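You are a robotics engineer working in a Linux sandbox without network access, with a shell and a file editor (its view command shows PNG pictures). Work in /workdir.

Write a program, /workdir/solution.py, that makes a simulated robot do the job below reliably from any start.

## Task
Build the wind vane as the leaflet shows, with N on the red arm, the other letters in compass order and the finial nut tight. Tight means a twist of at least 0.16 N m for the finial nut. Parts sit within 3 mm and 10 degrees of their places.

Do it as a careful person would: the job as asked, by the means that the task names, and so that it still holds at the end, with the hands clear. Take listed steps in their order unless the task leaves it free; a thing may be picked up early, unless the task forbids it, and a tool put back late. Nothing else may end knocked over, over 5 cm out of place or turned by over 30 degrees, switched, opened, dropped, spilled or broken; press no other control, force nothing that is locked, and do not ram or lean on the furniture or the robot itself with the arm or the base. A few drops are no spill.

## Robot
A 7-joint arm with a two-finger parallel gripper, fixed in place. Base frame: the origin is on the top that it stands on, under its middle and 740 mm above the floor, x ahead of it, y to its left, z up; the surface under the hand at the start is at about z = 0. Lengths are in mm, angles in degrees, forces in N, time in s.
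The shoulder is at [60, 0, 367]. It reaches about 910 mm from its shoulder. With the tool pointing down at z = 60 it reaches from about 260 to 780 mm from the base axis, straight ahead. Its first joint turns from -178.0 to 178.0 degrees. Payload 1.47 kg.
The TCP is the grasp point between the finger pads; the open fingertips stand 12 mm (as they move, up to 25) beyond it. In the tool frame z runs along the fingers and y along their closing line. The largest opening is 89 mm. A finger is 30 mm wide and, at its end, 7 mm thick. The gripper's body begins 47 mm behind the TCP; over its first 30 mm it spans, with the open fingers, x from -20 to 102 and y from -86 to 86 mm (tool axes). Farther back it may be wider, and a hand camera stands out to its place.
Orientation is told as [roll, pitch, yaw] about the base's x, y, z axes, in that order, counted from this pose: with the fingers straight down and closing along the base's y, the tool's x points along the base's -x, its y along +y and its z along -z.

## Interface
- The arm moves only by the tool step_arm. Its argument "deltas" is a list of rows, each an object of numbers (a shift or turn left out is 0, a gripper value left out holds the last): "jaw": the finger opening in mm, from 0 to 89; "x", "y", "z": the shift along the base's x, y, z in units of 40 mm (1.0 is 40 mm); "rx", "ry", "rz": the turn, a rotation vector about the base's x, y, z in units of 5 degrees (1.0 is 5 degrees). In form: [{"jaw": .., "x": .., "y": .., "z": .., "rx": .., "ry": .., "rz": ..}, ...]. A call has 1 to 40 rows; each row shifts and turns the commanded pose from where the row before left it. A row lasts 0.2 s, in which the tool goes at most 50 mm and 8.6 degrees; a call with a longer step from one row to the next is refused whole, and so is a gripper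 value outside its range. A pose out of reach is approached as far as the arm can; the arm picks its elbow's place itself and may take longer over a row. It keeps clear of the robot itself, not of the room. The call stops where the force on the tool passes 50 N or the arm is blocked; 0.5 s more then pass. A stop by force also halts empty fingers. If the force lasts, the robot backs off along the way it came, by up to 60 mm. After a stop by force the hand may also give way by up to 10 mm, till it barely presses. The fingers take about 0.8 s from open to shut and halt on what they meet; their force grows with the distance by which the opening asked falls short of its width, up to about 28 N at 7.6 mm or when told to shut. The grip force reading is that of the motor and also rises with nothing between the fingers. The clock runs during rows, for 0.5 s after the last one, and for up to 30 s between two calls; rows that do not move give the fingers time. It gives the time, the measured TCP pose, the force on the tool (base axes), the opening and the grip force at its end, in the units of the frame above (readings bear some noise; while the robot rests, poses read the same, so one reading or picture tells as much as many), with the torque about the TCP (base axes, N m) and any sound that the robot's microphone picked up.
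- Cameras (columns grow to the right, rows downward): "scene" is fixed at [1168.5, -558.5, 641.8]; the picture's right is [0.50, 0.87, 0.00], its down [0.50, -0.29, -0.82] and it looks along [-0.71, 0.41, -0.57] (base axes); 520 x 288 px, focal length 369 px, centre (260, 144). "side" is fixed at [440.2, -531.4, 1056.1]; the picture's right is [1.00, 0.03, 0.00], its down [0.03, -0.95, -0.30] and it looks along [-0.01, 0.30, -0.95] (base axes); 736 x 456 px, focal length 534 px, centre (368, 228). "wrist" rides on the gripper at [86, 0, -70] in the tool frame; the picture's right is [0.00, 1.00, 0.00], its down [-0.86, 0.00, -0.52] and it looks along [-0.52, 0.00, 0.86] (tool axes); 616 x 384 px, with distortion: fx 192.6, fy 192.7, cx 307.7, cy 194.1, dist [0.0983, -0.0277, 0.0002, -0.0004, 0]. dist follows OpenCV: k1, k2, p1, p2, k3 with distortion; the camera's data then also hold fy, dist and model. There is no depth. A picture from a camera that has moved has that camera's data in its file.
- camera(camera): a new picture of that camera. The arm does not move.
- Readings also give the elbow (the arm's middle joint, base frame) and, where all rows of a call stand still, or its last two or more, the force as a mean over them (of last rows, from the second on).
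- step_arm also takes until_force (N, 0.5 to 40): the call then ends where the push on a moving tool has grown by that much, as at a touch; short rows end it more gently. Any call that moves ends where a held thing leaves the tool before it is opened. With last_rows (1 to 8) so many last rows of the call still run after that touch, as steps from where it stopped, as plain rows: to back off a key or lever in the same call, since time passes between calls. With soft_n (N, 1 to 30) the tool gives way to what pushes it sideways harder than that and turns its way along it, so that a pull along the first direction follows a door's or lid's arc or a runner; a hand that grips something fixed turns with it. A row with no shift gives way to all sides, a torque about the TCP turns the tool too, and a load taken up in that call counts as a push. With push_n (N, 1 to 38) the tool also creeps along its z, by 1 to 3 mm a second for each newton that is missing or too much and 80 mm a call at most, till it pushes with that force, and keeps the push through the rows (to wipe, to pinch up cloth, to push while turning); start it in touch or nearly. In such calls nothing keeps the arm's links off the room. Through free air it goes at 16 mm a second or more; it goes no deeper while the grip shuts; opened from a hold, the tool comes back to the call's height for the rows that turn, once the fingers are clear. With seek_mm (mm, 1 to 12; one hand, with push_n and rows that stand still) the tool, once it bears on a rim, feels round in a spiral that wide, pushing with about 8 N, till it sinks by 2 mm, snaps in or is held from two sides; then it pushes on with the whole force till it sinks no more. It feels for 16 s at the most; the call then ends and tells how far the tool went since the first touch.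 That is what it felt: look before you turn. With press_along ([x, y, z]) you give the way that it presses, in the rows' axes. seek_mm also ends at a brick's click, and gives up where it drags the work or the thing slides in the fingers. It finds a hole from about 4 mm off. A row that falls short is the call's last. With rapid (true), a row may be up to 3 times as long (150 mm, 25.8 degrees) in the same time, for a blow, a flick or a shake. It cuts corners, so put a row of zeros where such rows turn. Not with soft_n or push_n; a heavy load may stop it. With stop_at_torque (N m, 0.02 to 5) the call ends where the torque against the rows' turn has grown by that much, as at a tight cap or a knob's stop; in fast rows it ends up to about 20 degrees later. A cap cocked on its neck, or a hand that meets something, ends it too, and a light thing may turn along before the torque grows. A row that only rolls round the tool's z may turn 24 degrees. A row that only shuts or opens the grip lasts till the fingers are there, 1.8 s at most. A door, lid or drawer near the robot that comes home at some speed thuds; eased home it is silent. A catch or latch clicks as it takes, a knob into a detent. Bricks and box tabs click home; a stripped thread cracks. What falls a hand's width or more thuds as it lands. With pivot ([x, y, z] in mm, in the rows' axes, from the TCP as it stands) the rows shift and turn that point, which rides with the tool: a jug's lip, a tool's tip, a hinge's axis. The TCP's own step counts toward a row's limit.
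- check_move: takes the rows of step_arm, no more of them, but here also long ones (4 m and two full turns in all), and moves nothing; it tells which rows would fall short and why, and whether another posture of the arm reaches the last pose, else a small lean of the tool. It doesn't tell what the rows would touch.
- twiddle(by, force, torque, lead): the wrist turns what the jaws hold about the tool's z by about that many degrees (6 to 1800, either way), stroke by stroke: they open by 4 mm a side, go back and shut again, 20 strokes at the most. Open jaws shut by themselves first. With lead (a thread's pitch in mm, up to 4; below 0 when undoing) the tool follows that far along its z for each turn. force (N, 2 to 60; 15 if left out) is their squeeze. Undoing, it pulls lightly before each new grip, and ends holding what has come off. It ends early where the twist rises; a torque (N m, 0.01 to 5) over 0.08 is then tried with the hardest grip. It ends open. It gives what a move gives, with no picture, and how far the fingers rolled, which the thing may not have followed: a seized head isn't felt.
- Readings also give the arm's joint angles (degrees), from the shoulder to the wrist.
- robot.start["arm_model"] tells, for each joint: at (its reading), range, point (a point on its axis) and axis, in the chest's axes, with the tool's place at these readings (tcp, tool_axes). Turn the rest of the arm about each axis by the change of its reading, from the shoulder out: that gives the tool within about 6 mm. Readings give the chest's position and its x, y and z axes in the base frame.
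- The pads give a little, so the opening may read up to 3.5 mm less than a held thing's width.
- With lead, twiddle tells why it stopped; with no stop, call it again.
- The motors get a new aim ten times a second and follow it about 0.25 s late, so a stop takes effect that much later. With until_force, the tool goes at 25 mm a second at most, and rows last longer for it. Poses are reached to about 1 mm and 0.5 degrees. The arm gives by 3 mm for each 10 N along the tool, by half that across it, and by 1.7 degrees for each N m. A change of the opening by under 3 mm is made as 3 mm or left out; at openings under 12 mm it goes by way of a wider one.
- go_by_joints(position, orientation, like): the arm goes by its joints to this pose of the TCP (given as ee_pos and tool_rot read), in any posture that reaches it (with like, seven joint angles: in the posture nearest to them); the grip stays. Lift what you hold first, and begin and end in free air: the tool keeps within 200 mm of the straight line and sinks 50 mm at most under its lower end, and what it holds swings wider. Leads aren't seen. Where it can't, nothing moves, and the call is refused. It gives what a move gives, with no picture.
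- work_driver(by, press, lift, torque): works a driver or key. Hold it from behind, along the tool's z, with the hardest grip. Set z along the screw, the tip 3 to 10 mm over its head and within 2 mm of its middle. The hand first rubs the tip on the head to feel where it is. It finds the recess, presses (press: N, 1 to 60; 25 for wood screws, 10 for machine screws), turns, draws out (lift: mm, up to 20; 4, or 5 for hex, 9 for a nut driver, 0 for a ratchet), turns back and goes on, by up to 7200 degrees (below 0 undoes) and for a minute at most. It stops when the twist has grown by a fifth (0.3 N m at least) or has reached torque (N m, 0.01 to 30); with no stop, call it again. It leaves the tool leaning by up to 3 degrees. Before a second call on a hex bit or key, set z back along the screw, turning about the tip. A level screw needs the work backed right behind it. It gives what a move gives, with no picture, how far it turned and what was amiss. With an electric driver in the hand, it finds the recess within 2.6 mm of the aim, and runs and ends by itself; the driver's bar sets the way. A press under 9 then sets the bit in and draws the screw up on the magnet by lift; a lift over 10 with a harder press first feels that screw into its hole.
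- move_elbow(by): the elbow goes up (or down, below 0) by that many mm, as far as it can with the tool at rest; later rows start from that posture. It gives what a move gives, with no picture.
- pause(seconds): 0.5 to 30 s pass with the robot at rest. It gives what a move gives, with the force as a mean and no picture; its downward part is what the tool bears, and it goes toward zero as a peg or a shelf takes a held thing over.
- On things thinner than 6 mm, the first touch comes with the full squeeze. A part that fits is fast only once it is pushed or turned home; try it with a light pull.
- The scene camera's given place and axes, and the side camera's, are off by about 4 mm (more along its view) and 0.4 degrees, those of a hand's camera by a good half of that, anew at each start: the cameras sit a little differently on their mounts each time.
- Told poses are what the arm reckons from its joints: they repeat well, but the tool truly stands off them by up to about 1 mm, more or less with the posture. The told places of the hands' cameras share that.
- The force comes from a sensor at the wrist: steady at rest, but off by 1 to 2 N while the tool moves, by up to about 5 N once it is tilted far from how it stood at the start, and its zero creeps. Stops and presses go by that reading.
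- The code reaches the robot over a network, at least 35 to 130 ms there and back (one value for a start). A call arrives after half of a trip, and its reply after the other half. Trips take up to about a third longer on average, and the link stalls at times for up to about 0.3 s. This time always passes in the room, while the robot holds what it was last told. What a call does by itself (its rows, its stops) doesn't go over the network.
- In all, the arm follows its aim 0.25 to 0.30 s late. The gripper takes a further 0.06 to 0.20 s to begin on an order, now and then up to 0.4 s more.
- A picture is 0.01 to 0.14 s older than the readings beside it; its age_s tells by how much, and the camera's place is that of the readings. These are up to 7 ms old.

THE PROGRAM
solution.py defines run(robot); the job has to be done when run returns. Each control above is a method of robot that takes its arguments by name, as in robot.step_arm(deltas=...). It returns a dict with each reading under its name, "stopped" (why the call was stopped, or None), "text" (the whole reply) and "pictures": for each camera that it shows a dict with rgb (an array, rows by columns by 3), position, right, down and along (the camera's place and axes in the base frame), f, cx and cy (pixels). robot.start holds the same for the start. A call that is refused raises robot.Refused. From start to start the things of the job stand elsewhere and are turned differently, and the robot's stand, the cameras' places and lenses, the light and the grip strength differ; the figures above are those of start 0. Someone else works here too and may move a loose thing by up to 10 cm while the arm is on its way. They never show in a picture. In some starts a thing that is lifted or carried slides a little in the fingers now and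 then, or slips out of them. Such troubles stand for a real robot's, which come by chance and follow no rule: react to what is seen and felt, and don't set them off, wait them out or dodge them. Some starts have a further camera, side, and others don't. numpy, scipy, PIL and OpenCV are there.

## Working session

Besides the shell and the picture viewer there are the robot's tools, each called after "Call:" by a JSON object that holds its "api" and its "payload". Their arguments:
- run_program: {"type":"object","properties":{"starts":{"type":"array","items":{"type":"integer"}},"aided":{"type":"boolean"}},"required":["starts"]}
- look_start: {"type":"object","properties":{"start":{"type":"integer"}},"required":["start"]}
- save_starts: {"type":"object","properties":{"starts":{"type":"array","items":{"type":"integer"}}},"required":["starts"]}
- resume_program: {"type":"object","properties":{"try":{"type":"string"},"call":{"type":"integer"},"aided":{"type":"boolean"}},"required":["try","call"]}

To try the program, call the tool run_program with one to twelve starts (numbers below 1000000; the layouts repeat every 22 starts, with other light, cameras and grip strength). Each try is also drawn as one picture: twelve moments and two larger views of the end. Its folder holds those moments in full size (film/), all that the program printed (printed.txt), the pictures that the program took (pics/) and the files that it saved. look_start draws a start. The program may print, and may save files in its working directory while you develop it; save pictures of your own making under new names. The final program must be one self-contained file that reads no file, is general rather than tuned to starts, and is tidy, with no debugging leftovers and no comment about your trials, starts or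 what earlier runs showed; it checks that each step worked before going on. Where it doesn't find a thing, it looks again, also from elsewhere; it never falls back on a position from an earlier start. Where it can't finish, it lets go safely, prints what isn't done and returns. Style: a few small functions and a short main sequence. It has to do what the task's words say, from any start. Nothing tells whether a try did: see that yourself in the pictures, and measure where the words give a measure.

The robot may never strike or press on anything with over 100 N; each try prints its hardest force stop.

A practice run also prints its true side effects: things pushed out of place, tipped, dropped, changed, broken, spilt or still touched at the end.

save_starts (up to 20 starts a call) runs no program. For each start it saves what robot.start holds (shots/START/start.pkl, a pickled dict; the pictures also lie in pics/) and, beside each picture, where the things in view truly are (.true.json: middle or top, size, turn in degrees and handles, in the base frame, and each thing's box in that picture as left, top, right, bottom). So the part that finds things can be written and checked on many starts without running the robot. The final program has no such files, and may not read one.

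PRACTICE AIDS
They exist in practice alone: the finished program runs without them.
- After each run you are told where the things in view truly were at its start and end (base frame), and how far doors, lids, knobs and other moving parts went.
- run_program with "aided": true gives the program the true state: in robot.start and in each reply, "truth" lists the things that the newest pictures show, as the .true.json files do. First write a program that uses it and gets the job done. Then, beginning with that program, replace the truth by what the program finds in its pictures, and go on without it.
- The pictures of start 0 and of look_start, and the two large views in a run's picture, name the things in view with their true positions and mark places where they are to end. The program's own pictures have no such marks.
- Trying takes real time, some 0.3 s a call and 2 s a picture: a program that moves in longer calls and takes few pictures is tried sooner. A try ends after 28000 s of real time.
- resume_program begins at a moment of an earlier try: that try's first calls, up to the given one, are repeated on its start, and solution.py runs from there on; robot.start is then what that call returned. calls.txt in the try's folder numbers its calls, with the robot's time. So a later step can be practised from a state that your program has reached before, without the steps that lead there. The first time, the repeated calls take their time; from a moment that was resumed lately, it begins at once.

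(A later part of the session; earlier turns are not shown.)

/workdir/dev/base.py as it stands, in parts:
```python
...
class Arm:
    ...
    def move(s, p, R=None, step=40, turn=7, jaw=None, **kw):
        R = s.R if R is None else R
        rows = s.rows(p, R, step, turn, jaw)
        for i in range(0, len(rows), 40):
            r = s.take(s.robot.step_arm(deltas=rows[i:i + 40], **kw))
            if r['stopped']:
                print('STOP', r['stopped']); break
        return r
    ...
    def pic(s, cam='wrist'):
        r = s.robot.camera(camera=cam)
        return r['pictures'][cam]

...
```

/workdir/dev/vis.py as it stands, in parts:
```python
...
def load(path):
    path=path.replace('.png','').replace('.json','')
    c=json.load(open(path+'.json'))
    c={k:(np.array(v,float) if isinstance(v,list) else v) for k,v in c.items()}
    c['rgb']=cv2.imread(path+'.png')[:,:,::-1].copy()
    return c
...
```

View /workdir/dev/m.png

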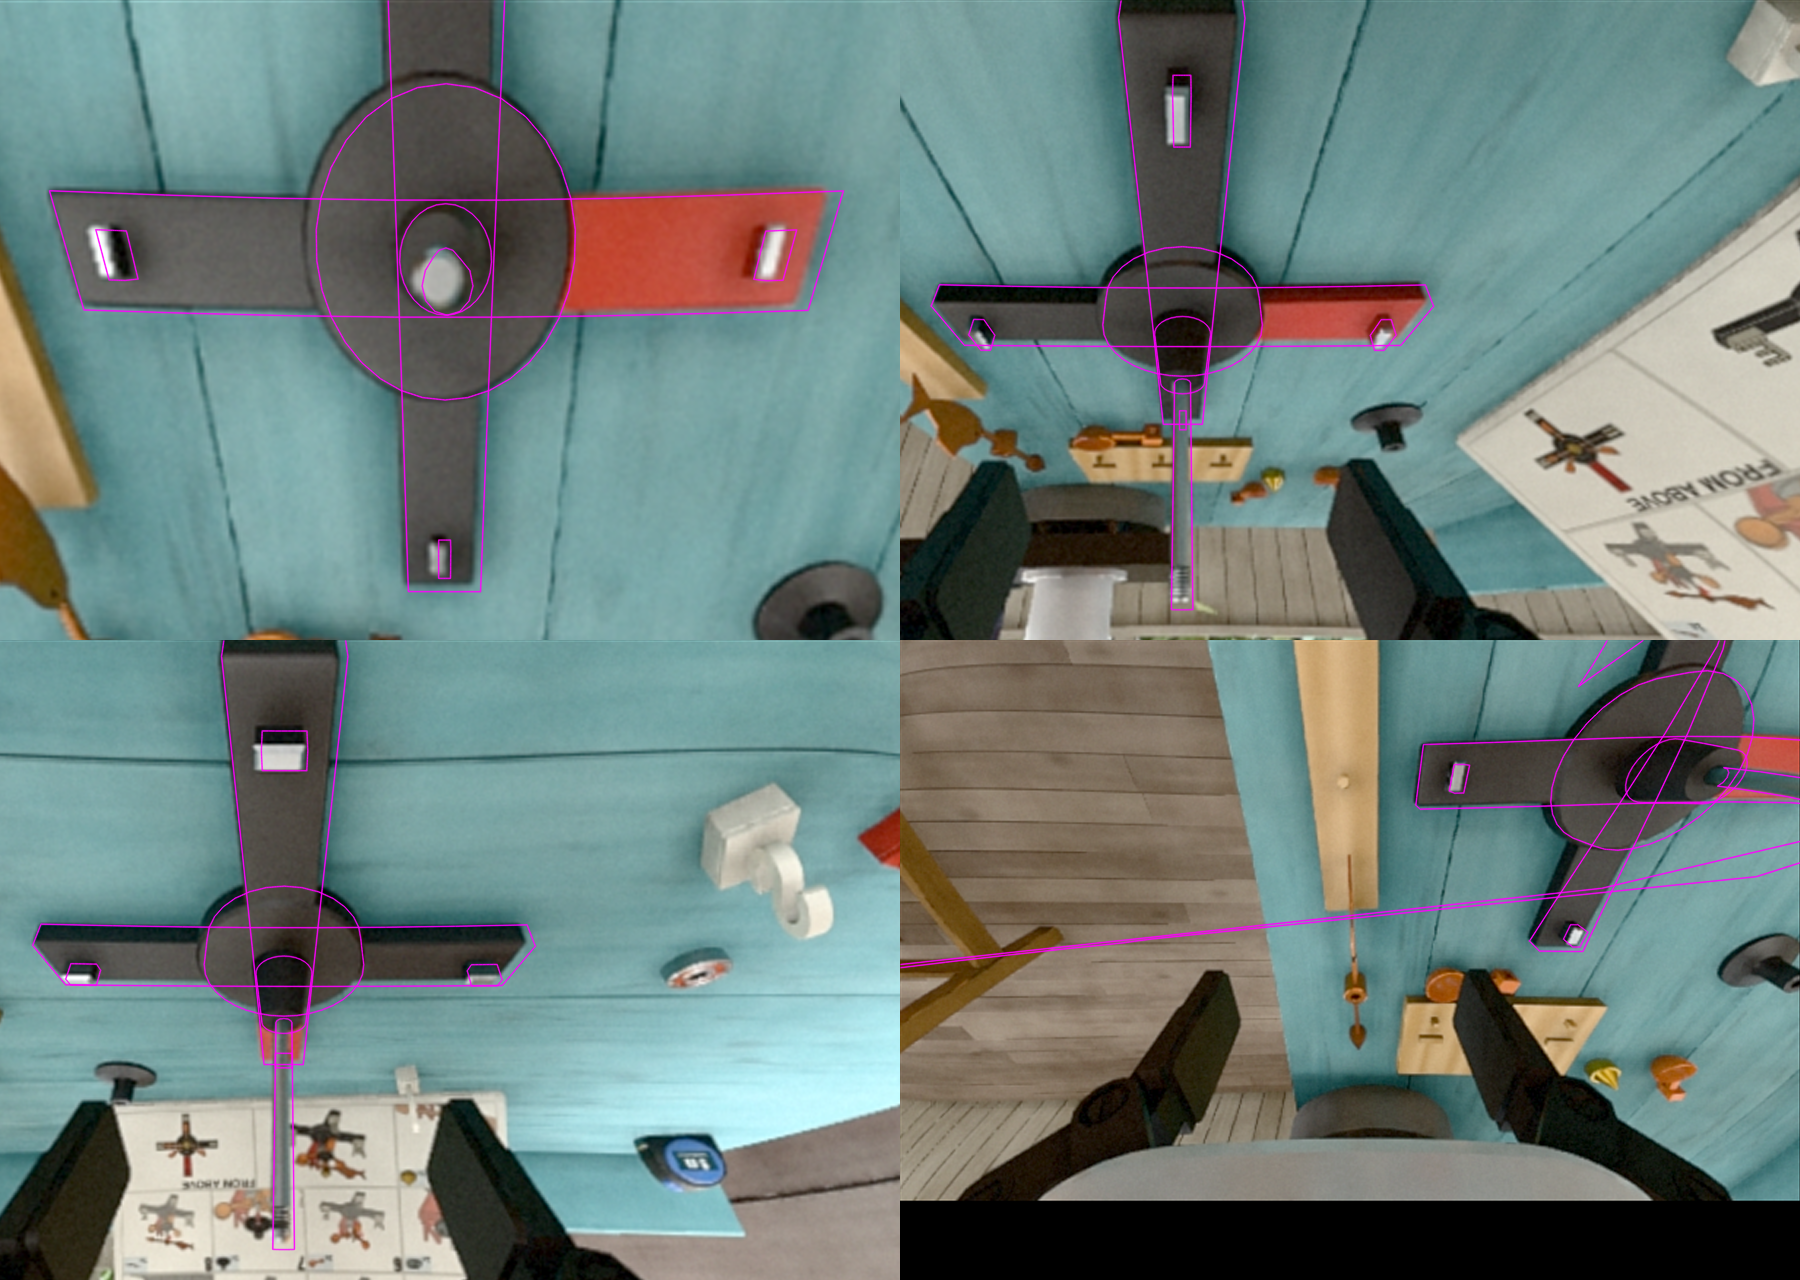

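```bash
cd /workdir; ls -la . dev src runs; cat src/00_head.py src/10_shapes.py
```

```text
.:
total 48
drwxr-xr-x  8 agent agent 4096 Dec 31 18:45 .
drwxr-xr-x 22 root  root  4096 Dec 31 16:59 ..
drwxr-xr-x  2 agent agent 4096 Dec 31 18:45 dev
drwxr-xr-x  2 agent agent 4096 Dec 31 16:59 pics
drwxr-xr-x  9 agent agent 4096 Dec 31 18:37 runs
drwxr-xr-x 26 agent agent 4096 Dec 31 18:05 shots
-rw-r--r--  1 agent agent 8732 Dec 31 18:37 solution.py
drwxr-xr-x  2 agent agent 4096 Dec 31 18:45 src
drwxr-xr-x  3 agent agent 4096 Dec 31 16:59 start0

dev:
total 6844
drwxr-xr-x 2 agent agent    4096 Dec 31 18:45 .
drwxr-xr-x 8 agent agent    4096 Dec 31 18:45 ..
-rw-r--r-- 1 agent agent    1052 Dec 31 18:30 an1.py
-rw-r--r-- 1 agent agent    2431 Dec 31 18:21 base.py
-rw-r--r-- 1 agent agent    3908 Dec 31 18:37 e1.py
-rw-r--r-- 1 agent agent    2393 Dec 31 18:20 kin.py
-rw-r--r-- 1 agent agent 2691580 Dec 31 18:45 m.png
-rw-r--r-- 1 agent agent 4276096 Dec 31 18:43 m2.png
-rw-r--r-- 1 agent agent    1046 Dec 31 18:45 ovl.py
-rw-r--r-- 1 agent agent     773 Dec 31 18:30 sheet.py
-rw-r--r-- 1 agent agent    1080 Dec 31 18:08 vis.py

runs:
total 36
drwxr-xr-x 9 agent agent 4096 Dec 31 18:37 .
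drwxr-xr-x 8 agent agent 4096 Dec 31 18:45 ..
drwxr-xr-x 4 agent agent 4096 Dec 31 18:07 003_start0
drwxr-xr-x 4 agent agent 4096 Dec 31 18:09 004_start0
drwxr-xr-x 4 agent agent 4096 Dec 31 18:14 005_start0
drwxr-xr-x 4 agent agent 4096 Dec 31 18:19 006_start4
drwxr-xr-x 4 agent agent 4096 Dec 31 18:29 007_start23
drwxr-xr-x 4 agent agent 4096 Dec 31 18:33 008_start23
drwxr-xr-x 4 agent agent 4096 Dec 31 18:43 009_start23

src:
total 16
drwxr-xr-x 2 agent agent 4096 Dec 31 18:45 .
drwxr-xr-x 8 agent agent 4096 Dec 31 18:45 ..
-rw-r--r-- 1 agent agent 2372 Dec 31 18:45 00_head.py
-rw-r--r-- 1 agent agent 3995 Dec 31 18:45 10_shapes.py
"""Builds the wind vane of the leaflet.

Every thing on the bench has a model made of convex pieces, which is fitted to the hand
camera's pictures. Grasps and paths are planned against these models. Each part is looked at,
picked, looked at in the hand, felt onto its seat and looked at again. Lengths are in mm,
angles in degrees; a pose is a 4 x 4 matrix in the base frame.
"""
from functools import cache, cached_property
from itertools import product

import cv2
import numpy as np
from scipy.spatial import ConvexHull, cKDTree
from scipy.spatial.transform import Rotation

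X, Y, Z = np.eye(3)


class Trouble(Exception):
    """A step did not work out."""


# ---------------------------------------------------------------- poses

def unit(v):
    return v / (np.linalg.norm(v, axis=-1, keepdims=True) + 1e-12)


def spin(axis, degrees):
    """Rotation matrices about the x, y or z axis (0, 1, 2)."""
    angle = np.radians(degrees)
    i, j = (axis + 1) % 3, (axis + 2) % 3
    R = np.zeros(np.shape(angle) + (3, 3))
    R[..., axis, axis] = 1
    R[..., i, i] = R[..., j, j] = np.cos(angle)
    R[..., j, i], R[..., i, j] = np.sin(angle), -np.sin(angle)
    return R


def pose(at=(0, 0, 0), R=np.eye(3)):
    T = np.eye(4)
    T[:3, :3], T[:3, 3] = R, at
    return T


def shifted(T, by):
    return pose(T[:3, 3] + by, T[:3, :3])


def inverse(T):
    return pose(-T[:3, 3] @ T[:3, :3], T[:3, :3].T)


def apply(T, points):
    return points @ T[..., :3, :3].swapaxes(-1, -2) + T[..., None, :3, 3]


def turn_matrix(vector):
    return Rotation.from_rotvec(vector, degrees=True).as_matrix()


def turn_between(A, B):
    """The rotation vector, in base axes, that turns pose A into pose B."""
    return Rotation.from_matrix(B[..., :3, :3] @ A[..., :3, :3].swapaxes(-1, -2)).as_rotvec(degrees=True)


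def gap(A, B):
    """Distance and angle between two poses."""
    return np.linalg.norm(A[:3, 3] - B[:3, 3]), np.linalg.norm(turn_between(A, B))


def heading(v):
    return np.degrees(np.arctan2(v[1], v[0]))


def between(A, B, step, turn):
    """Evenly spaced poses from A (left out) to B."""
    count = int(np.ceil(max(*np.divide(gap(A, B), (step, turn)), 1)))
    shift, vector = B[:3, 3] - A[:3, 3], turn_between(A, B)
    return [pose(A[:3, 3] + t * shift, turn_matrix(t * vector) @ A[:3, :3])
            for t in np.arange(1, count + 1) / count]


# ---------------------------------------------------------------- models of the things

def box(x, y, z):
    return np.array(list(product(x, y, z)), float)


def lathe(*rings, sides=32):
    """A round solid about z from (radius, height) rings."""
    angles = np.arange(sides) * 2 * np.pi / sides
    return np.array([(r * np.cos(a), r * np.sin(a), z) for r, z in rings for a in angles])


def plate(outline, thickness):
    """A flat piece with its outline in x and z."""
    return np.array([(x, y * thickness / 2, z) for x, z in outline for y in (-1, 1)])


def strokes(*lines):
    """The pen strokes of a letter, with its foot."""
    nib = lathe((3, 0), sides=10)[:, :2]
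    return [box((-15, 15), (-9, 9), (0, 16))] + [
        plate(np.vstack([nib + a, nib + b]), 5.5) for line in lines for a, b in zip(line, line[1:])]


def skin(piece, spacing):
    """Points all over the surface of a convex piece."""
    points = []
    for corners in piece[ConvexHull(piece, qhull_options='QJ').simplices]:
        sides = np.linalg.norm(np.roll(corners, 1, 0) - np.roll(corners, 2, 0), axis=1)
        a, b, c = corners[np.argsort(sides)]
        u, v = np.meshgrid(*[np.linspace(0, 1, int(1.5 * s / spacing) + 2) for s in (sides.max(), sides.min())])
        points.append(a + u.reshape(-1, 1) * (b - a + v.reshape(-1, 1) * (c - b)))
    return thinned(np.vstack(points), spacing)


def thinned(points, spacing):
    return points[np.unique(np.round(points / spacing) @ [1, 1e3, 1e6], return_index=True)[1]]


PEG_RADIUS, TAB_RADIUS, ARM_TOP, MAST_FOOT, MAST_TOP = 18, 105, 14, 48, 146
PEG_ANGLES = (30, 150, 270)
TABS = {'N': (0, 1), 'E': (1, 0), 'S': (0, -1), 'W': (-1, 0)}
S_LINE = [(9.6 * np.cos(a), 7.8 + 7.8 * np.sin(a)) for a in np.radians(np.linspace(25, 245, 7))]
S_LINE = np.vstack([S_LINE, np.negative(S_LINE)[::-1]]) + (0, 34.5)
PEGS = [(box((-3, 3), (-3, 3), (8, 19)) + PEG_RADIUS * X) @ spin(2, a).T for a in PEG_ANGLES]
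CUP = lathe((17.8, -10), (17.8, -8), *[(17.8 * np.cos(a), 17.8 * np.sin(a) - 8)
                                       for a in np.radians([15, 30, 45, 60, 75, 88])], sides=24)
PIECES = {
    'N': strokes([(-11, 18), (-11, 51), (11, 18), (11, 51)]),
    'E': strokes([(10, 51), (-9, 51), (-9, 19), (10, 19)], [(-9, 35), (6, 35)]),
    'S': strokes(S_LINE),
    'W': strokes([(-15.5, 51), (-7.8, 18), (0, 44.5), (7.8, 18), (15.5, 51)]),
    'bearing': [lathe((13, 0), (13, 10))],
    'hub': [lathe((27, 0), (27, 8)), lathe((8, 8), (8, 22)), *PEGS],
    'scoop': [box((-7.5, 7.5), (-7.5, 7.5), (0, 14)), box((7, 42), (-2.5, 2.5), (4, 12)),
              CUP @ spin(0, -90).T + (52, 0, 19)],
    'cover': [lathe((27, 0), (27, 4), (11, 8)), lathe((9.6, 8), (9.6, 30))],
    'vane': [lathe((10, 0), (10, 22)), box((-42, 68), (-2, 2), (8, 14)),
             lathe((9, 68), (0.5, 101), sides=16) @ spin(1, 90).T + 11 * Z,
             plate([(-36, 12), (-45, 4.5), (-62, 2), (-75, 3), (-88, 7), (-104, 13), (-104, 20.5),
                    (-89, 27), (-60, 32), (-44, 25)], 2),
             plate([(-89, 27), (-85, 36), (-65, 41), (-60, 32)], 2),
             plate([(-104, 13), (-121, 3), (-114, 17), (-104, 20.5)], 2),
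             plate([(-104, 13), (-114, 17), (-121, 31), (-104, 20.5)], 2)],
    'nut': [lathe((14, 4), (14, 16)), lathe((8.5, 0), (8.5, 4)), lathe((10, 16), (0.5, 28))],
    'cross': [box((-123, 123), (-16, 16), (0, ARM_TOP)), box((-16, 16), (-123, 123), (0, ARM_TOP)),
              lathe((42, 0), (42, 18)), lathe((15, 18), (11, MAST_FOOT)),
              lathe((4, MAST_FOOT), (4, MAST_TOP), sides=12),
              *[box((-6.5, 6.5), (-2.5, 2.5), (ARM_TOP, 24)) + np.multiply((*way, 0), TAB_RADIUS)
                for way in TABS.values()]],
    'board': [box((-55, 55), (-90, 90), (0, 12))],
    'rest': [box((-100, 100), (-20, 20), (0, 12)), lathe((4, 12), (4, 24), sides=8)],
    'leaflet': [np.array([(x, y + back, z) for x in (-210, 210) for y, z in ((-96, 2), (90, 264))
                          for back in (0, 3)], float)],
}
```

```bash
cd /workdir; cat dev/base.py dev/kin.py dev/an1.py dev/vis.py dev/ovl.py dev/sheet.py
```

```text
import numpy as np, cv2, pickle
from scipy.spatial.transform import Rotation as Rot

DOWN = np.diag([-1.0, 1.0, -1.0])
CAM_T = np.array([86.0, 0.0, -70.0])
CAM_R = np.array([[0, 1, 0], [-0.856, 0, -0.517], [-0.517, 0, 0.856]]).T

def rz(a): return Rot.from_euler('z', a, degrees=True).as_matrix()
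def ry(a): return Rot.from_euler('y', a, degrees=True).as_matrix()
def rx(a): return Rot.from_euler('x', a, degrees=True).as_matrix()
def unit(v): return np.asarray(v, float) / np.linalg.norm(v)
def from_rpy(r): return Rot.from_euler('xyz', r, degrees=True).as_matrix() @ DOWN
def to_rpy(R): return Rot.from_matrix(R @ DOWN).as_euler('xyz', degrees=True).tolist()

class Arm:
    def __init__(s, robot):
        s.robot = robot; s.trace = []; s.take(robot.start); s.n = 0
    def take(s, r):
        s.trace.append((r['ee_pos'], r['tool_rot'], r['joint angles'])); s.r = r; s.p = np.array(r['ee_pos'], float); s.R = from_rpy(r['tool_rot']); return r
    def rows(s, p, R, step=40, turn=7, jaw=None, p0=None, R0=None):
        p0 = s.p if p0 is None else p0; R0 = s.R if R0 is None else R0
        d = np.asarray(p, float) - p0
        w = Rot.from_matrix(R @ R0.T).as_rotvec(degrees=True)
        n = int(max(1, np.ceil(np.linalg.norm(d) / step), np.ceil(np.linalg.norm(w) / turn)))
        row = dict(zip(['x', 'y', 'z', 'rx', 'ry', 'rz'], [float(v) for v in np.r_[d / 40 / n, w / 5 / n]]))
        if jaw is not None: row['jaw'] = float(jaw)
        return [dict(row) for _ in range(n)]
    def move(s, p, R=None, step=40, turn=7, jaw=None, **kw):
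        R = s.R if R is None else R
        rows = s.rows(p, R, step, turn, jaw)
        for i in range(0, len(rows), 40):
            r = s.take(s.robot.step_arm(deltas=rows[i:i + 40], **kw))
            if r['stopped']:
                print('STOP', r['stopped']); break
        return r
    def jaw(s, w):
        return s.take(s.robot.step_arm(deltas=[{'jaw': float(w)}]))
    def joints(s, p, R, like=None):
        kw = {} if like is None else {'like': like}
        return s.take(s.robot.go_by_joints(position=[float(v) for v in p], orientation=to_rpy(R), **kw))
    def pic(s, cam='wrist'):
        r = s.robot.camera(camera=cam)
        return r['pictures'][cam]

def frame_from(z, x):
    z = unit(z); x = unit(np.asarray(x, float) - z * np.dot(x, z))
    return np.column_stack([x, np.cross(z, x), z])

def tip(w): return 25.4 - 55 + np.sqrt(55 ** 2 - ((w - 18) / 2) ** 2)
SHOULDER = np.array([60.0, 0.0, 367.0])
UPPER, FORE, HAND = np.array([52.5, 0, 293.0]), np.array([-77.5, 0, 342.5]), np.array([-76.0, 0, 246.8])
Q_MIN = np.array([-175, -116, -175, -3, -175, -95, -175.0])
Q_MAX = np.array([175, 118, 175, 181, 175, 178, 175.0])
FLIP = np.diag([-1.0, -1.0, 1.0])

def spin(axis, deg):
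    a = np.radians(deg); c, s = np.cos(a), np.sin(a)
    i, j = (axis + 1) % 3, (axis + 2) % 3
    R = np.zeros(np.shape(a) + (3, 3))
    R[..., axis, axis] = 1
    R[..., i, i] = R[..., j, j] = c
    R[..., j, i], R[..., i, j] = s, -s
    return R

def links(q):
    q = np.asarray(q, float); Rs = []; R = np.eye(3)
    for i in range(7):
        R = R @ spin(1 if i % 2 else 2, q[..., i]); Rs.append(R)
    elbow = SHOULDER + Rs[2] @ UPPER
    wrist = elbow + Rs[3] @ FORE
    return Rs, elbow, wrist, wrist + Rs[5] @ HAND

def fk(q):
    Rs, _, _, p = links(q)
    return p, Rs[6] @ FLIP

def postures(p, R, step=3.0):
    q7 = np.arange(Q_MIN[6], Q_MAX[6], step)
    R6 = R @ FLIP @ spin(2, -q7)
    v = p - R6 @ HAND - SHOULDER
    d = np.linalg.norm(v, axis=1); u = v / d[:, None]
    le, lf = np.linalg.norm(UPPER), np.linalg.norm(FORE)
    cb = (d * d - le * le - lf * lf) / (2 * le * lf)
    q4 = np.degrees(np.arccos(np.clip(cb, -1, 1)) + np.arctan2(UPPER[0], UPPER[2]) - np.arctan2(FORE[0], FORE[2]))
    v4 = (spin(1, -q4) @ UPPER + FORE); v4 /= np.linalg.norm(v4, axis=1)[:, None]
    sg, cg = v4[:, :1], v4[:, 2:]
    y6 = R6[:, :, 1]; uy = (u * y6).sum(1)[:, None]
    m1 = y6 - u * uy; n1 = np.linalg.norm(m1, axis=1)[:, None] + 1e-9; m1 = m1 / n1
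    c = -cg / sg * uy / n1
    ok = (abs(cb) <= 1) & (abs(c[:, 0]) <= 1)
    out = []
    for sign in (1, -1):
        z4 = cg * u + sg * (c * m1 + sign * np.sqrt(np.clip(1 - c * c, 0, 1)) * np.cross(u, m1))
        x4 = (u - cg * z4) / sg
        R4 = np.stack([x4, np.cross(z4, x4), z4], -1)
        R3 = R4 @ spin(1, -q4); W = R4.transpose(0, 2, 1) @ R6
        q5, q6 = np.arctan2(-W[:, 0, 1], W[:, 1, 1]), np.arctan2(-W[:, 2, 0], W[:, 2, 2])
        for k in (1, -1):
            q123 = [np.arctan2(k * R3[:, 1, 2], k * R3[:, 0, 2]), k * np.arccos(np.clip(R3[:, 2, 2], -1, 1)), np.arctan2(k * R3[:, 2, 1], -k * R3[:, 2, 0])]
            out.append(np.column_stack([*np.degrees(q123), q4, np.degrees(q5), np.degrees(q6), q7])[ok])
    q = np.concatenate(out)
    return q[((q > Q_MIN) & (q < Q_MAX)).all(1)]
import sys,pickle,time; sys.path.insert(0,'dev')
from base import *
exec(open('dev/kin.py').read())
np.set_printoptions(precision=1,suppress=True,linewidth=200)
def jac(q):
    Rs,e,w,p=links(q)
    ax=np.array([Rs[i][:,1 if i%2 else 2] for i in range(7)])
    pts=np.array([SHOULDER]*3+[e,w,w,p])
    return np.vstack([np.cross(ax,p-pts).T,ax.T*300]),p,Rs[6]@FLIP
def track(q,p1,R1):
    p0,R0=fk(q); w=Rot.from_matrix(R1@R0.T).as_rotvec(); n=int(max(np.linalg.norm(p1-p0)/10,np.linalg.norm(w)/.03))+2
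    q=np.array(q,float)
    for k in range(1,n+3):
        t=min(1,k/n); pt=p0+(p1-p0)*t; Rt=Rot.from_rotvec(w*t).as_matrix()@R0
        J,p,R=jac(q); e=np.r_[pt-p,Rot.from_matrix(Rt@R.T).as_rotvec()*300]
        q+=np.degrees(J.T@np.linalg.solve(J@J.T+np.eye(6),e))
    return q
tr=pickle.load(open(sys.argv[1],'rb'))
for a,b in list(zip(tr,tr[1:]))[int(sys.argv[2]):int(sys.argv[3])]:
    q=track(a[2],np.array(b[0]),from_rpy(b[1]))
    print(np.array(a[2]),'->',np.array(b[2]),'err',np.array(b[2])-q, int(np.linalg.norm(np.subtract(a[0],b[0]))))
import numpy as np, cv2, json
def load(path):
    path=path.replace('.png','').replace('.json','')
    c=json.load(open(path+'.json'))
    c={k:(np.array(v,float) if isinstance(v,list) else v) for k,v in c.items()}
    c['rgb']=cv2.imread(path+'.png')[:,:,::-1].copy()
    return c
def project(c,P):
    d=np.asarray(P,float)-c['position']
    z=d@c['along']; x=d@c['right']/z; y=d@c['down']/z
    if 'dist' in c:
        k1,k2,p1,p2,k3=c['dist']; r2=x*x+y*y
        g=1+k1*r2+k2*r2*r2+k3*r2**3
        x,y=x*g+2*p1*x*y+p2*(r2+2*x*x), y*g+p1*(r2+2*y*y)+2*p2*x*y
    return np.stack([c['f']*x+c['cx'],c.get('fy',c['f'])*y+c['cy']],-1)
def warp(c,o,u,v,w,h,s):
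    """plane picture: centre o, axes u (right), v (up), size w x h mm, s px/mm"""
    a=(np.arange(int(w*s))+.5)/s-w/2; b=h/2-(np.arange(int(h*s))+.5)/s
    P=np.asarray(o,float)+a[None,:,None]*np.asarray(u,float)+b[:,None,None]*np.asarray(v,float)
    uv=project(c,P).astype(np.float32)
    return cv2.remap(c['rgb'],uv[...,0],uv[...,1],cv2.INTER_CUBIC)
def save(p,im): cv2.imwrite(p,np.ascontiguousarray(im[:,:,::-1]))
import sys,pickle; sys.path.insert(0,'/workdir/dev')
from vis import *
for f in ['00_head','10_shapes']: exec(open(f'/workdir/src/{f}.py').read())
def overlay(c,items,zoom=4,pad=15,gamma=.7,box_=None,size=None):
    uv=[project(c,apply(T,p)) for ps,T in items for p in ps]
    a=np.vstack(uv); lo=np.floor(a.min(0)-pad); hi=np.ceil(a.max(0)+pad)
    lo=np.maximum(lo,0); hi=np.minimum(hi,c['rgb'].shape[1::-1])
    if size: 
        zoom=min(size[0]/(hi[0]-lo[0]),size[1]/(hi[1]-lo[1]))
    else: size=tuple(((hi-lo)*zoom).astype(int))
    M=np.array([[zoom,0,-lo[0]*zoom],[0,zoom,-lo[1]*zoom]])
    im=cv2.warpAffine((255*(c['rgb']/255.)**gamma).astype(np.uint8),M,size,flags=cv2.INTER_CUBIC)
    for ps,T in items:
        for p in ps:
            P=apply(T,p); h=cv2.convexHull(project(c,P).astype(np.float32),returnPoints=False)[:,0]
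            Q=np.vstack([np.linspace(P[i],P[j],8) for i,j in zip(h,np.roll(h,-1))])
            cv2.polylines(im,[((project(c,Q)-lo)*zoom*16).astype(np.int32)],True,(255,0,255),1,cv2.LINE_AA,4)
    return im
import sys,pickle; sys.path.insert(0,'/workdir/dev')
from vis import *
def grid(im,w,h,s,step=10):
    im=im.copy()
    for k in range(-200,201,step):
        x=int(round((k+w/2)*s)); y=int(round((h/2-k)*s))
        for yy in range(-200,201,step):
            cv2.circle(im,(x,int(round((h/2-yy)*s))),1,(255,0,255) if k==0 or yy==0 else (0,255,0),-1)
        cv2.putText(im,str(k),(x-8,10),0,.35,(255,255,0)); cv2.putText(im,str(k),(0,y+3),0,.35,(255,255,0))
    return im
def tile(e,off,w,h,s,gamma=0.7):
    n,k,p,R,c=e
    o=p+R[:,2]*off; d=o-c['position']; d/=np.linalg.norm(d)
    v=-R[:,2] if k!='under' else R[:,0]
    v=v-d*np.dot(v,d); v/=np.linalg.norm(v); u=np.cross(d,v)
    im=warp(c,o,u,v,w,h,s)
    return grid((255*(im/255.)**gamma).astype(np.uint8),w,h,s)
```

View /workdir/start0/pics/000_side.png

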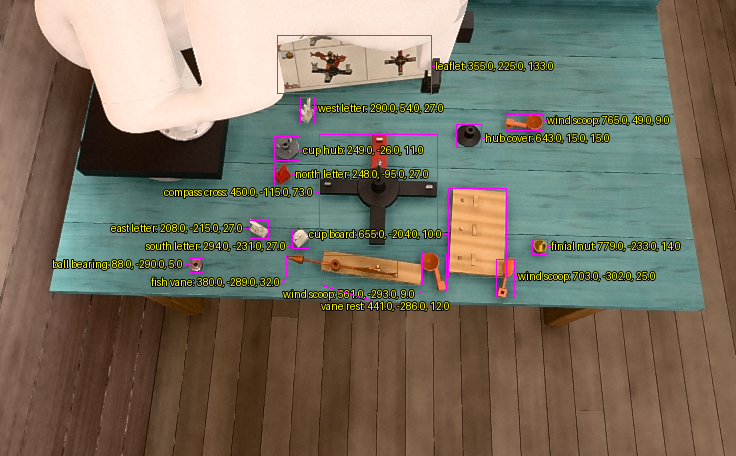

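View /workdir/start0/pics/000_wrist.png

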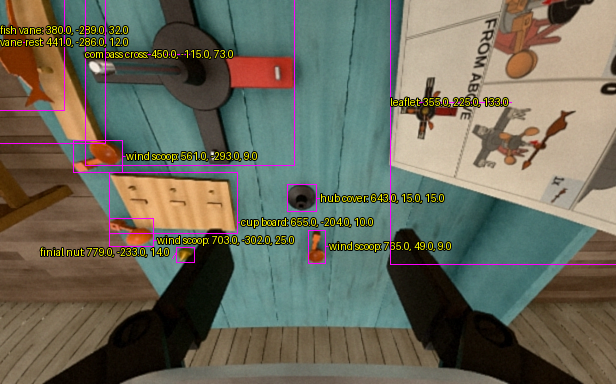

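```bash
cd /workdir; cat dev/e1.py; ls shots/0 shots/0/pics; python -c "
import json
d=json.load(open('shots/0/pics/000_scene.true.json'))
print(json.dumps(d)[:5000])"
```

```text
def best(p, R):
    Q = postures(np.array(p, float), R)
    _, e, w, _ = links(Q)
    m = np.minimum(Q - Q_MIN, Q_MAX - Q).min(1)
    return Q[np.argmax(e[:, 2] + 3 * np.minimum(m, 40) - 1.0 * abs(Q[:, 2]))].tolist()

def hop(a, q):
    q0 = np.array(a.r['joint angles']); q = np.array(q)
    n = int(np.ceil(abs(q - q0).max() / 50))
    for k in range(1, n + 1):
        qk = q0 + (q - q0) * k / n; p, R = fk(qk); t = a.r['clock']
        try:
            r = a.joints(p, R, qk.tolist())
            print('hop', np.round(abs(q - q0).max() / n), np.round(np.array(r['joint angles']) - qk, 1), np.round(a.p - p, 1), round(r['clock'] - t, 1), r['stopped'])
        except Exception as e: print('hop refused', np.round(qk), e)

def show(a, robot, name, log, dist=120, ahead=25):
    s = robot.start['pictures']['side']
    P = s['position'] + dist * s['along']
    rad = unit([P[0] - 60, P[1], 0])
    z = unit(rad - s['along'] * np.dot(rad, s['along']))
    a.move([a.p[0], a.p[1], 300], step=25)
    a.move([430, 100, 400], rz(200) @ DOWN)
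    R = frame_from(z, -s['along'])
    a.move(P - z * ahead + 100 * s['along'], R)
    print(a.r['joint angles'], a.r.get("joints allow a turn about the tool's z of"))
    for ang in [-90, -45, 0, 45, 90]:
        a.move(P - z * ahead, R @ rz(ang)); a.move(P - z * ahead, R @ rz(ang))
        log.append((name, 'side', a.p.copy(), a.R.copy(), a.pic('side')))
    log.append((name, 'wrist', a.p.copy(), a.R.copy(), a.pic('wrist')))
    a.move(P - z * ahead + 40 * s['along'], R @ rz(90))
    R2 = Rot.from_rotvec(np.cross(z, -s['along']) * np.radians(75)).as_matrix() @ R @ rz(90)
    a.move(P + s['along'] * ahead, R2); a.move(P + s['along'] * ahead, R2)
    log.append((name, 'under', a.p.copy(), a.R.copy(), a.pic('side')))
    a.move(P - z * ahead + 40 * s['along'], R @ rz(90))
    a.move(P - z * ahead + 100 * s['along'], R)
    a.move([430, 100, 400], rz(200) @ DOWN)

def run(robot):
    a = Arm(robot); log = []
    sc = np.array([152, -312, 0]) + rz(19) @ [22, 2, 0]
    sb = np.array([152, -312, 0]) + rz(19) @ [-40, -11, 0]
    jobs = [('scoop2', sb[:2], 199, 4, 14, 0), ('nut', [159, -244], 150, 9, 28, 0),
            ('W', [681, 4], -71+180, 49, 6, 0),('N', [690, -62], -101, 49, 6, 0),('E', [568, -313], -72+180, 49, 6, 0)]
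    for name, xy, yaw, z, w, tilt in jobs:
        R = rz(yaw) @ DOWN
        G = np.array([*xy, z]) - R[:, 2] * tip(w)
        hop(a, best([G[0], G[1], 330], R))
        a.jaw(w + 16)
        a.move(G - R[:, 2] * 40, R); log.append((name, 'over', a.p.copy(), a.R.copy(), a.pic()))
        a.move(G, R, step=10, until_force=5)
        r = a.jaw(0); print(name, r['gripper_width'], r['gripper_force'], r['ee_pos'], r['wrist_force'])
        p0 = a.p.copy()
        a.move(p0 + [0, 0, 40], R, step=15)
        show(a, robot, name, log, 115 if name != 'scoop2' else 160, 35)
        a.move([G[0], G[1], 300], R)
        a.move(p0 + [0, 0, 10], R); a.move(p0 + [0, 0, -2], R, step=3, until_force=3)
        a.jaw(w + 16); a.move([G[0], G[1], 330], R)
        pickle.dump(log, open('log.pkl', 'wb'))
    C = np.array([450, -135, 0.])
    a.jaw(89)
    for yaw in [180, 90, 0, -90]:
        for back, h, tilt in [(-80, 190, 0), (60, 130, 30)]:
            R = rz(yaw) @ ry(-tilt) @ DOWN
            p = C + rz(yaw) @ [-back, 0, 0] + [0, 0, h]
            if yaw == 90 and tilt: continue
            up = np.array([p[0], p[1], 330])
            hop(a, best(up, R)); a.move(p, R)
            log.append(('cross', 'w', a.p.copy(), a.R.copy(), a.pic()))
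            a.move(up, R)
    for p, yaw in [([330, -115, 130], 0), ([300, -100, 130], 90), ([380, 30, 130], 180), ([330, 110, 100], 90), ([440, 110, 100], 90)]:
        R = rz(yaw) @ DOWN; up = np.array([p[0], p[1], 330.])
        hop(a, best(up, R)); a.move(p, R); log.append(('misc', 'w', a.p.copy(), a.R.copy(), a.pic())); a.move(up, R)
    pickle.dump(log, open('log.pkl', 'wb'))
shots/0:
pics
start.pkl

shots/0/pics:
000_scene.json
000_scene.png
000_scene.true.json
000_side.json
000_side.png
000_side.true.json
000_wrist.json
000_wrist.png
000_wrist.true.json
{"time_s": 0.0, "things": [{"name": "north letter", "centre": [248.0, -95.0, 27.0], "size": [30.0, 18.0, 54.0], "yaw": -136.0, "tilt": 0, "foot_top_z": [0.0, 54.0], "box": [236, 108, 246, 126]}, {"name": "east letter", "centre": [208.0, -215.0, 27.0], "size": [30.0, 18.0, 54.0], "yaw": 151.0, "tilt": 0, "foot_top_z": [0.0, 54.0], "box": [199, 112, 206, 130]}, {"name": "south letter", "centre": [294.0, -231.0, 27.0], "size": [30.0, 18.0, 53.0], "yaw": 45.0, "tilt": 0, "foot_top_z": [0.0, 53.0], "box": [203, 127, 214, 145]}, {"name": "west letter", "centre": [290.0, 54.0, 27.0], "size": [37.0, 18.0, 54.0], "yaw": 64.0, "tilt": 0, "foot_top_z": [0.0, 54.0], "box": [281, 103, 292, 119]}, {"name": "ball bearing", "centre": [88.0, -290.0, 5.0], "size": [26.0, 26.0, 10.0], "yaw": -33.0, "tilt": 0, "foot_top_z": [0.0, 10.0], "box": [164, 113, 172, 119]}, {"name": "cup hub", "centre": [249.0, -26.0, 11.0], "size": [54.0, 54.0, 22.0], "yaw": -86.0, "tilt": 0, "foot_top_z": [0.0, 22.0], "box": [252, 111, 267, 123]}, {"name": "wind scoop", "centre": [561.0, -293.0, 9.0], "size": [77.0, 20.0, 37.0], "yaw": 103.0, "tilt": 90, "foot_top_z": [-4.0, 22.0], "box": [218, 189, 243, 214]}, {"name": "wind scoop", "centre": [703.0, -302.0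, 25.0], "size": [77.0, 20.0, 37.0], "yaw": 78.0, "tilt": 10, "foot_top_z": [0.0, 49.0], "box": [237, 227, 273, 251]}, {"name": "wind scoop", "centre": [765.0, 49.0, 9.0], "size": [77.0, 20.0, 37.0], "yaw": -12.0, "tilt": 90, "foot_top_z": [-4.0, 22.0], "box": [377, 190, 406, 212]}, {"name": "hub cover", "centre": [643.0, 15.0, 15.0], "size": [54.0, 54.0, 30.0], "yaw": -147.0, "tilt": 0, "foot_top_z": [0.0, 30.0], "box": [338, 170, 359, 187]}, {"name": "fish vane", "centre": [380.0, -289.0, 32.0], "size": [222.0, 20.0, 40.0], "yaw": 172.0, "tilt": 0, "foot_top_z": [12.0, 52.0], "box": [191, 136, 213, 184]}, {"name": "finial nut", "centre": [779.0, -233.0, 14.0], "size": [28.0, 28.0, 28.0], "yaw": 165.0, "tilt": 0, "foot_top_z": [0.0, 28.0], "box": [294, 246, 308, 260]}, {"name": "compass cross", "centre": [450.0, -115.0, 73.0], "size": [246.0, 246.0, 146.0], "yaw": 0.0, "tilt": 0, "foot_top_z": [0.0, 146.0], "box": [227, 113, 306, 183]}, {"name": "leaflet", "centre": [355.0, 225.0, 133.0], "size": [420.0, 193.0, 265.0], "yaw": 9.0, "tilt": 0, "foot_top_z": [0.0, 265.0], "box": [277, 18, 422, 151]}, {"name": "cup board", "centre": [655.0, -204.0, 10.0], "size": [110.0, 180.0, 20.0], "yaw": -4.0, "tilt": 0, "foot_top_z": [0.0, 20.0], "box": [237, 186, 325, 243]}, {"name": "vane rest", "centre": [441.0, -286.0, 12.0], "size": [200.0, 40.0, 24.0], "yaw": -7.0, "tilt": 0, "foot_top_z": [0.0, 24.0], "box": [195, 150, 230, 201]}]}
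```

```bash
cd /workdir; cat dev/base.py > solution.py; cat >> solution.py <<'EOF'
import time, os
def run(robot):
    a = Arm(robot); t0 = time.time(); print('begin', time.strftime('%H:%M:%S'), os.cpu_count())
    for k in range(4):
        a.move(a.p + [0, 0, 40 if k % 2 == 0 else -40], step=2)
    print('moves', time.time() - t0, a.r['clock']); t0 = time.time()
    for k in range(3): a.pic()
    print('pics', time.time() - t0); t0 = time.time()
    A = np.random.rand(300, 300)
    for k in range(3000000): pass
    print('cpu', time.time() - t0, time.strftime('%H:%M:%S'))
    print(robot.start['truth'][:1] if isinstance(robot.start['truth'], list) else list(robot.start['truth']))
    r = robot.camera(camera='scene'); print(r.keys(), len(r['truth'])); print(a.r.keys())
EOF
```

```text
(no output)
```

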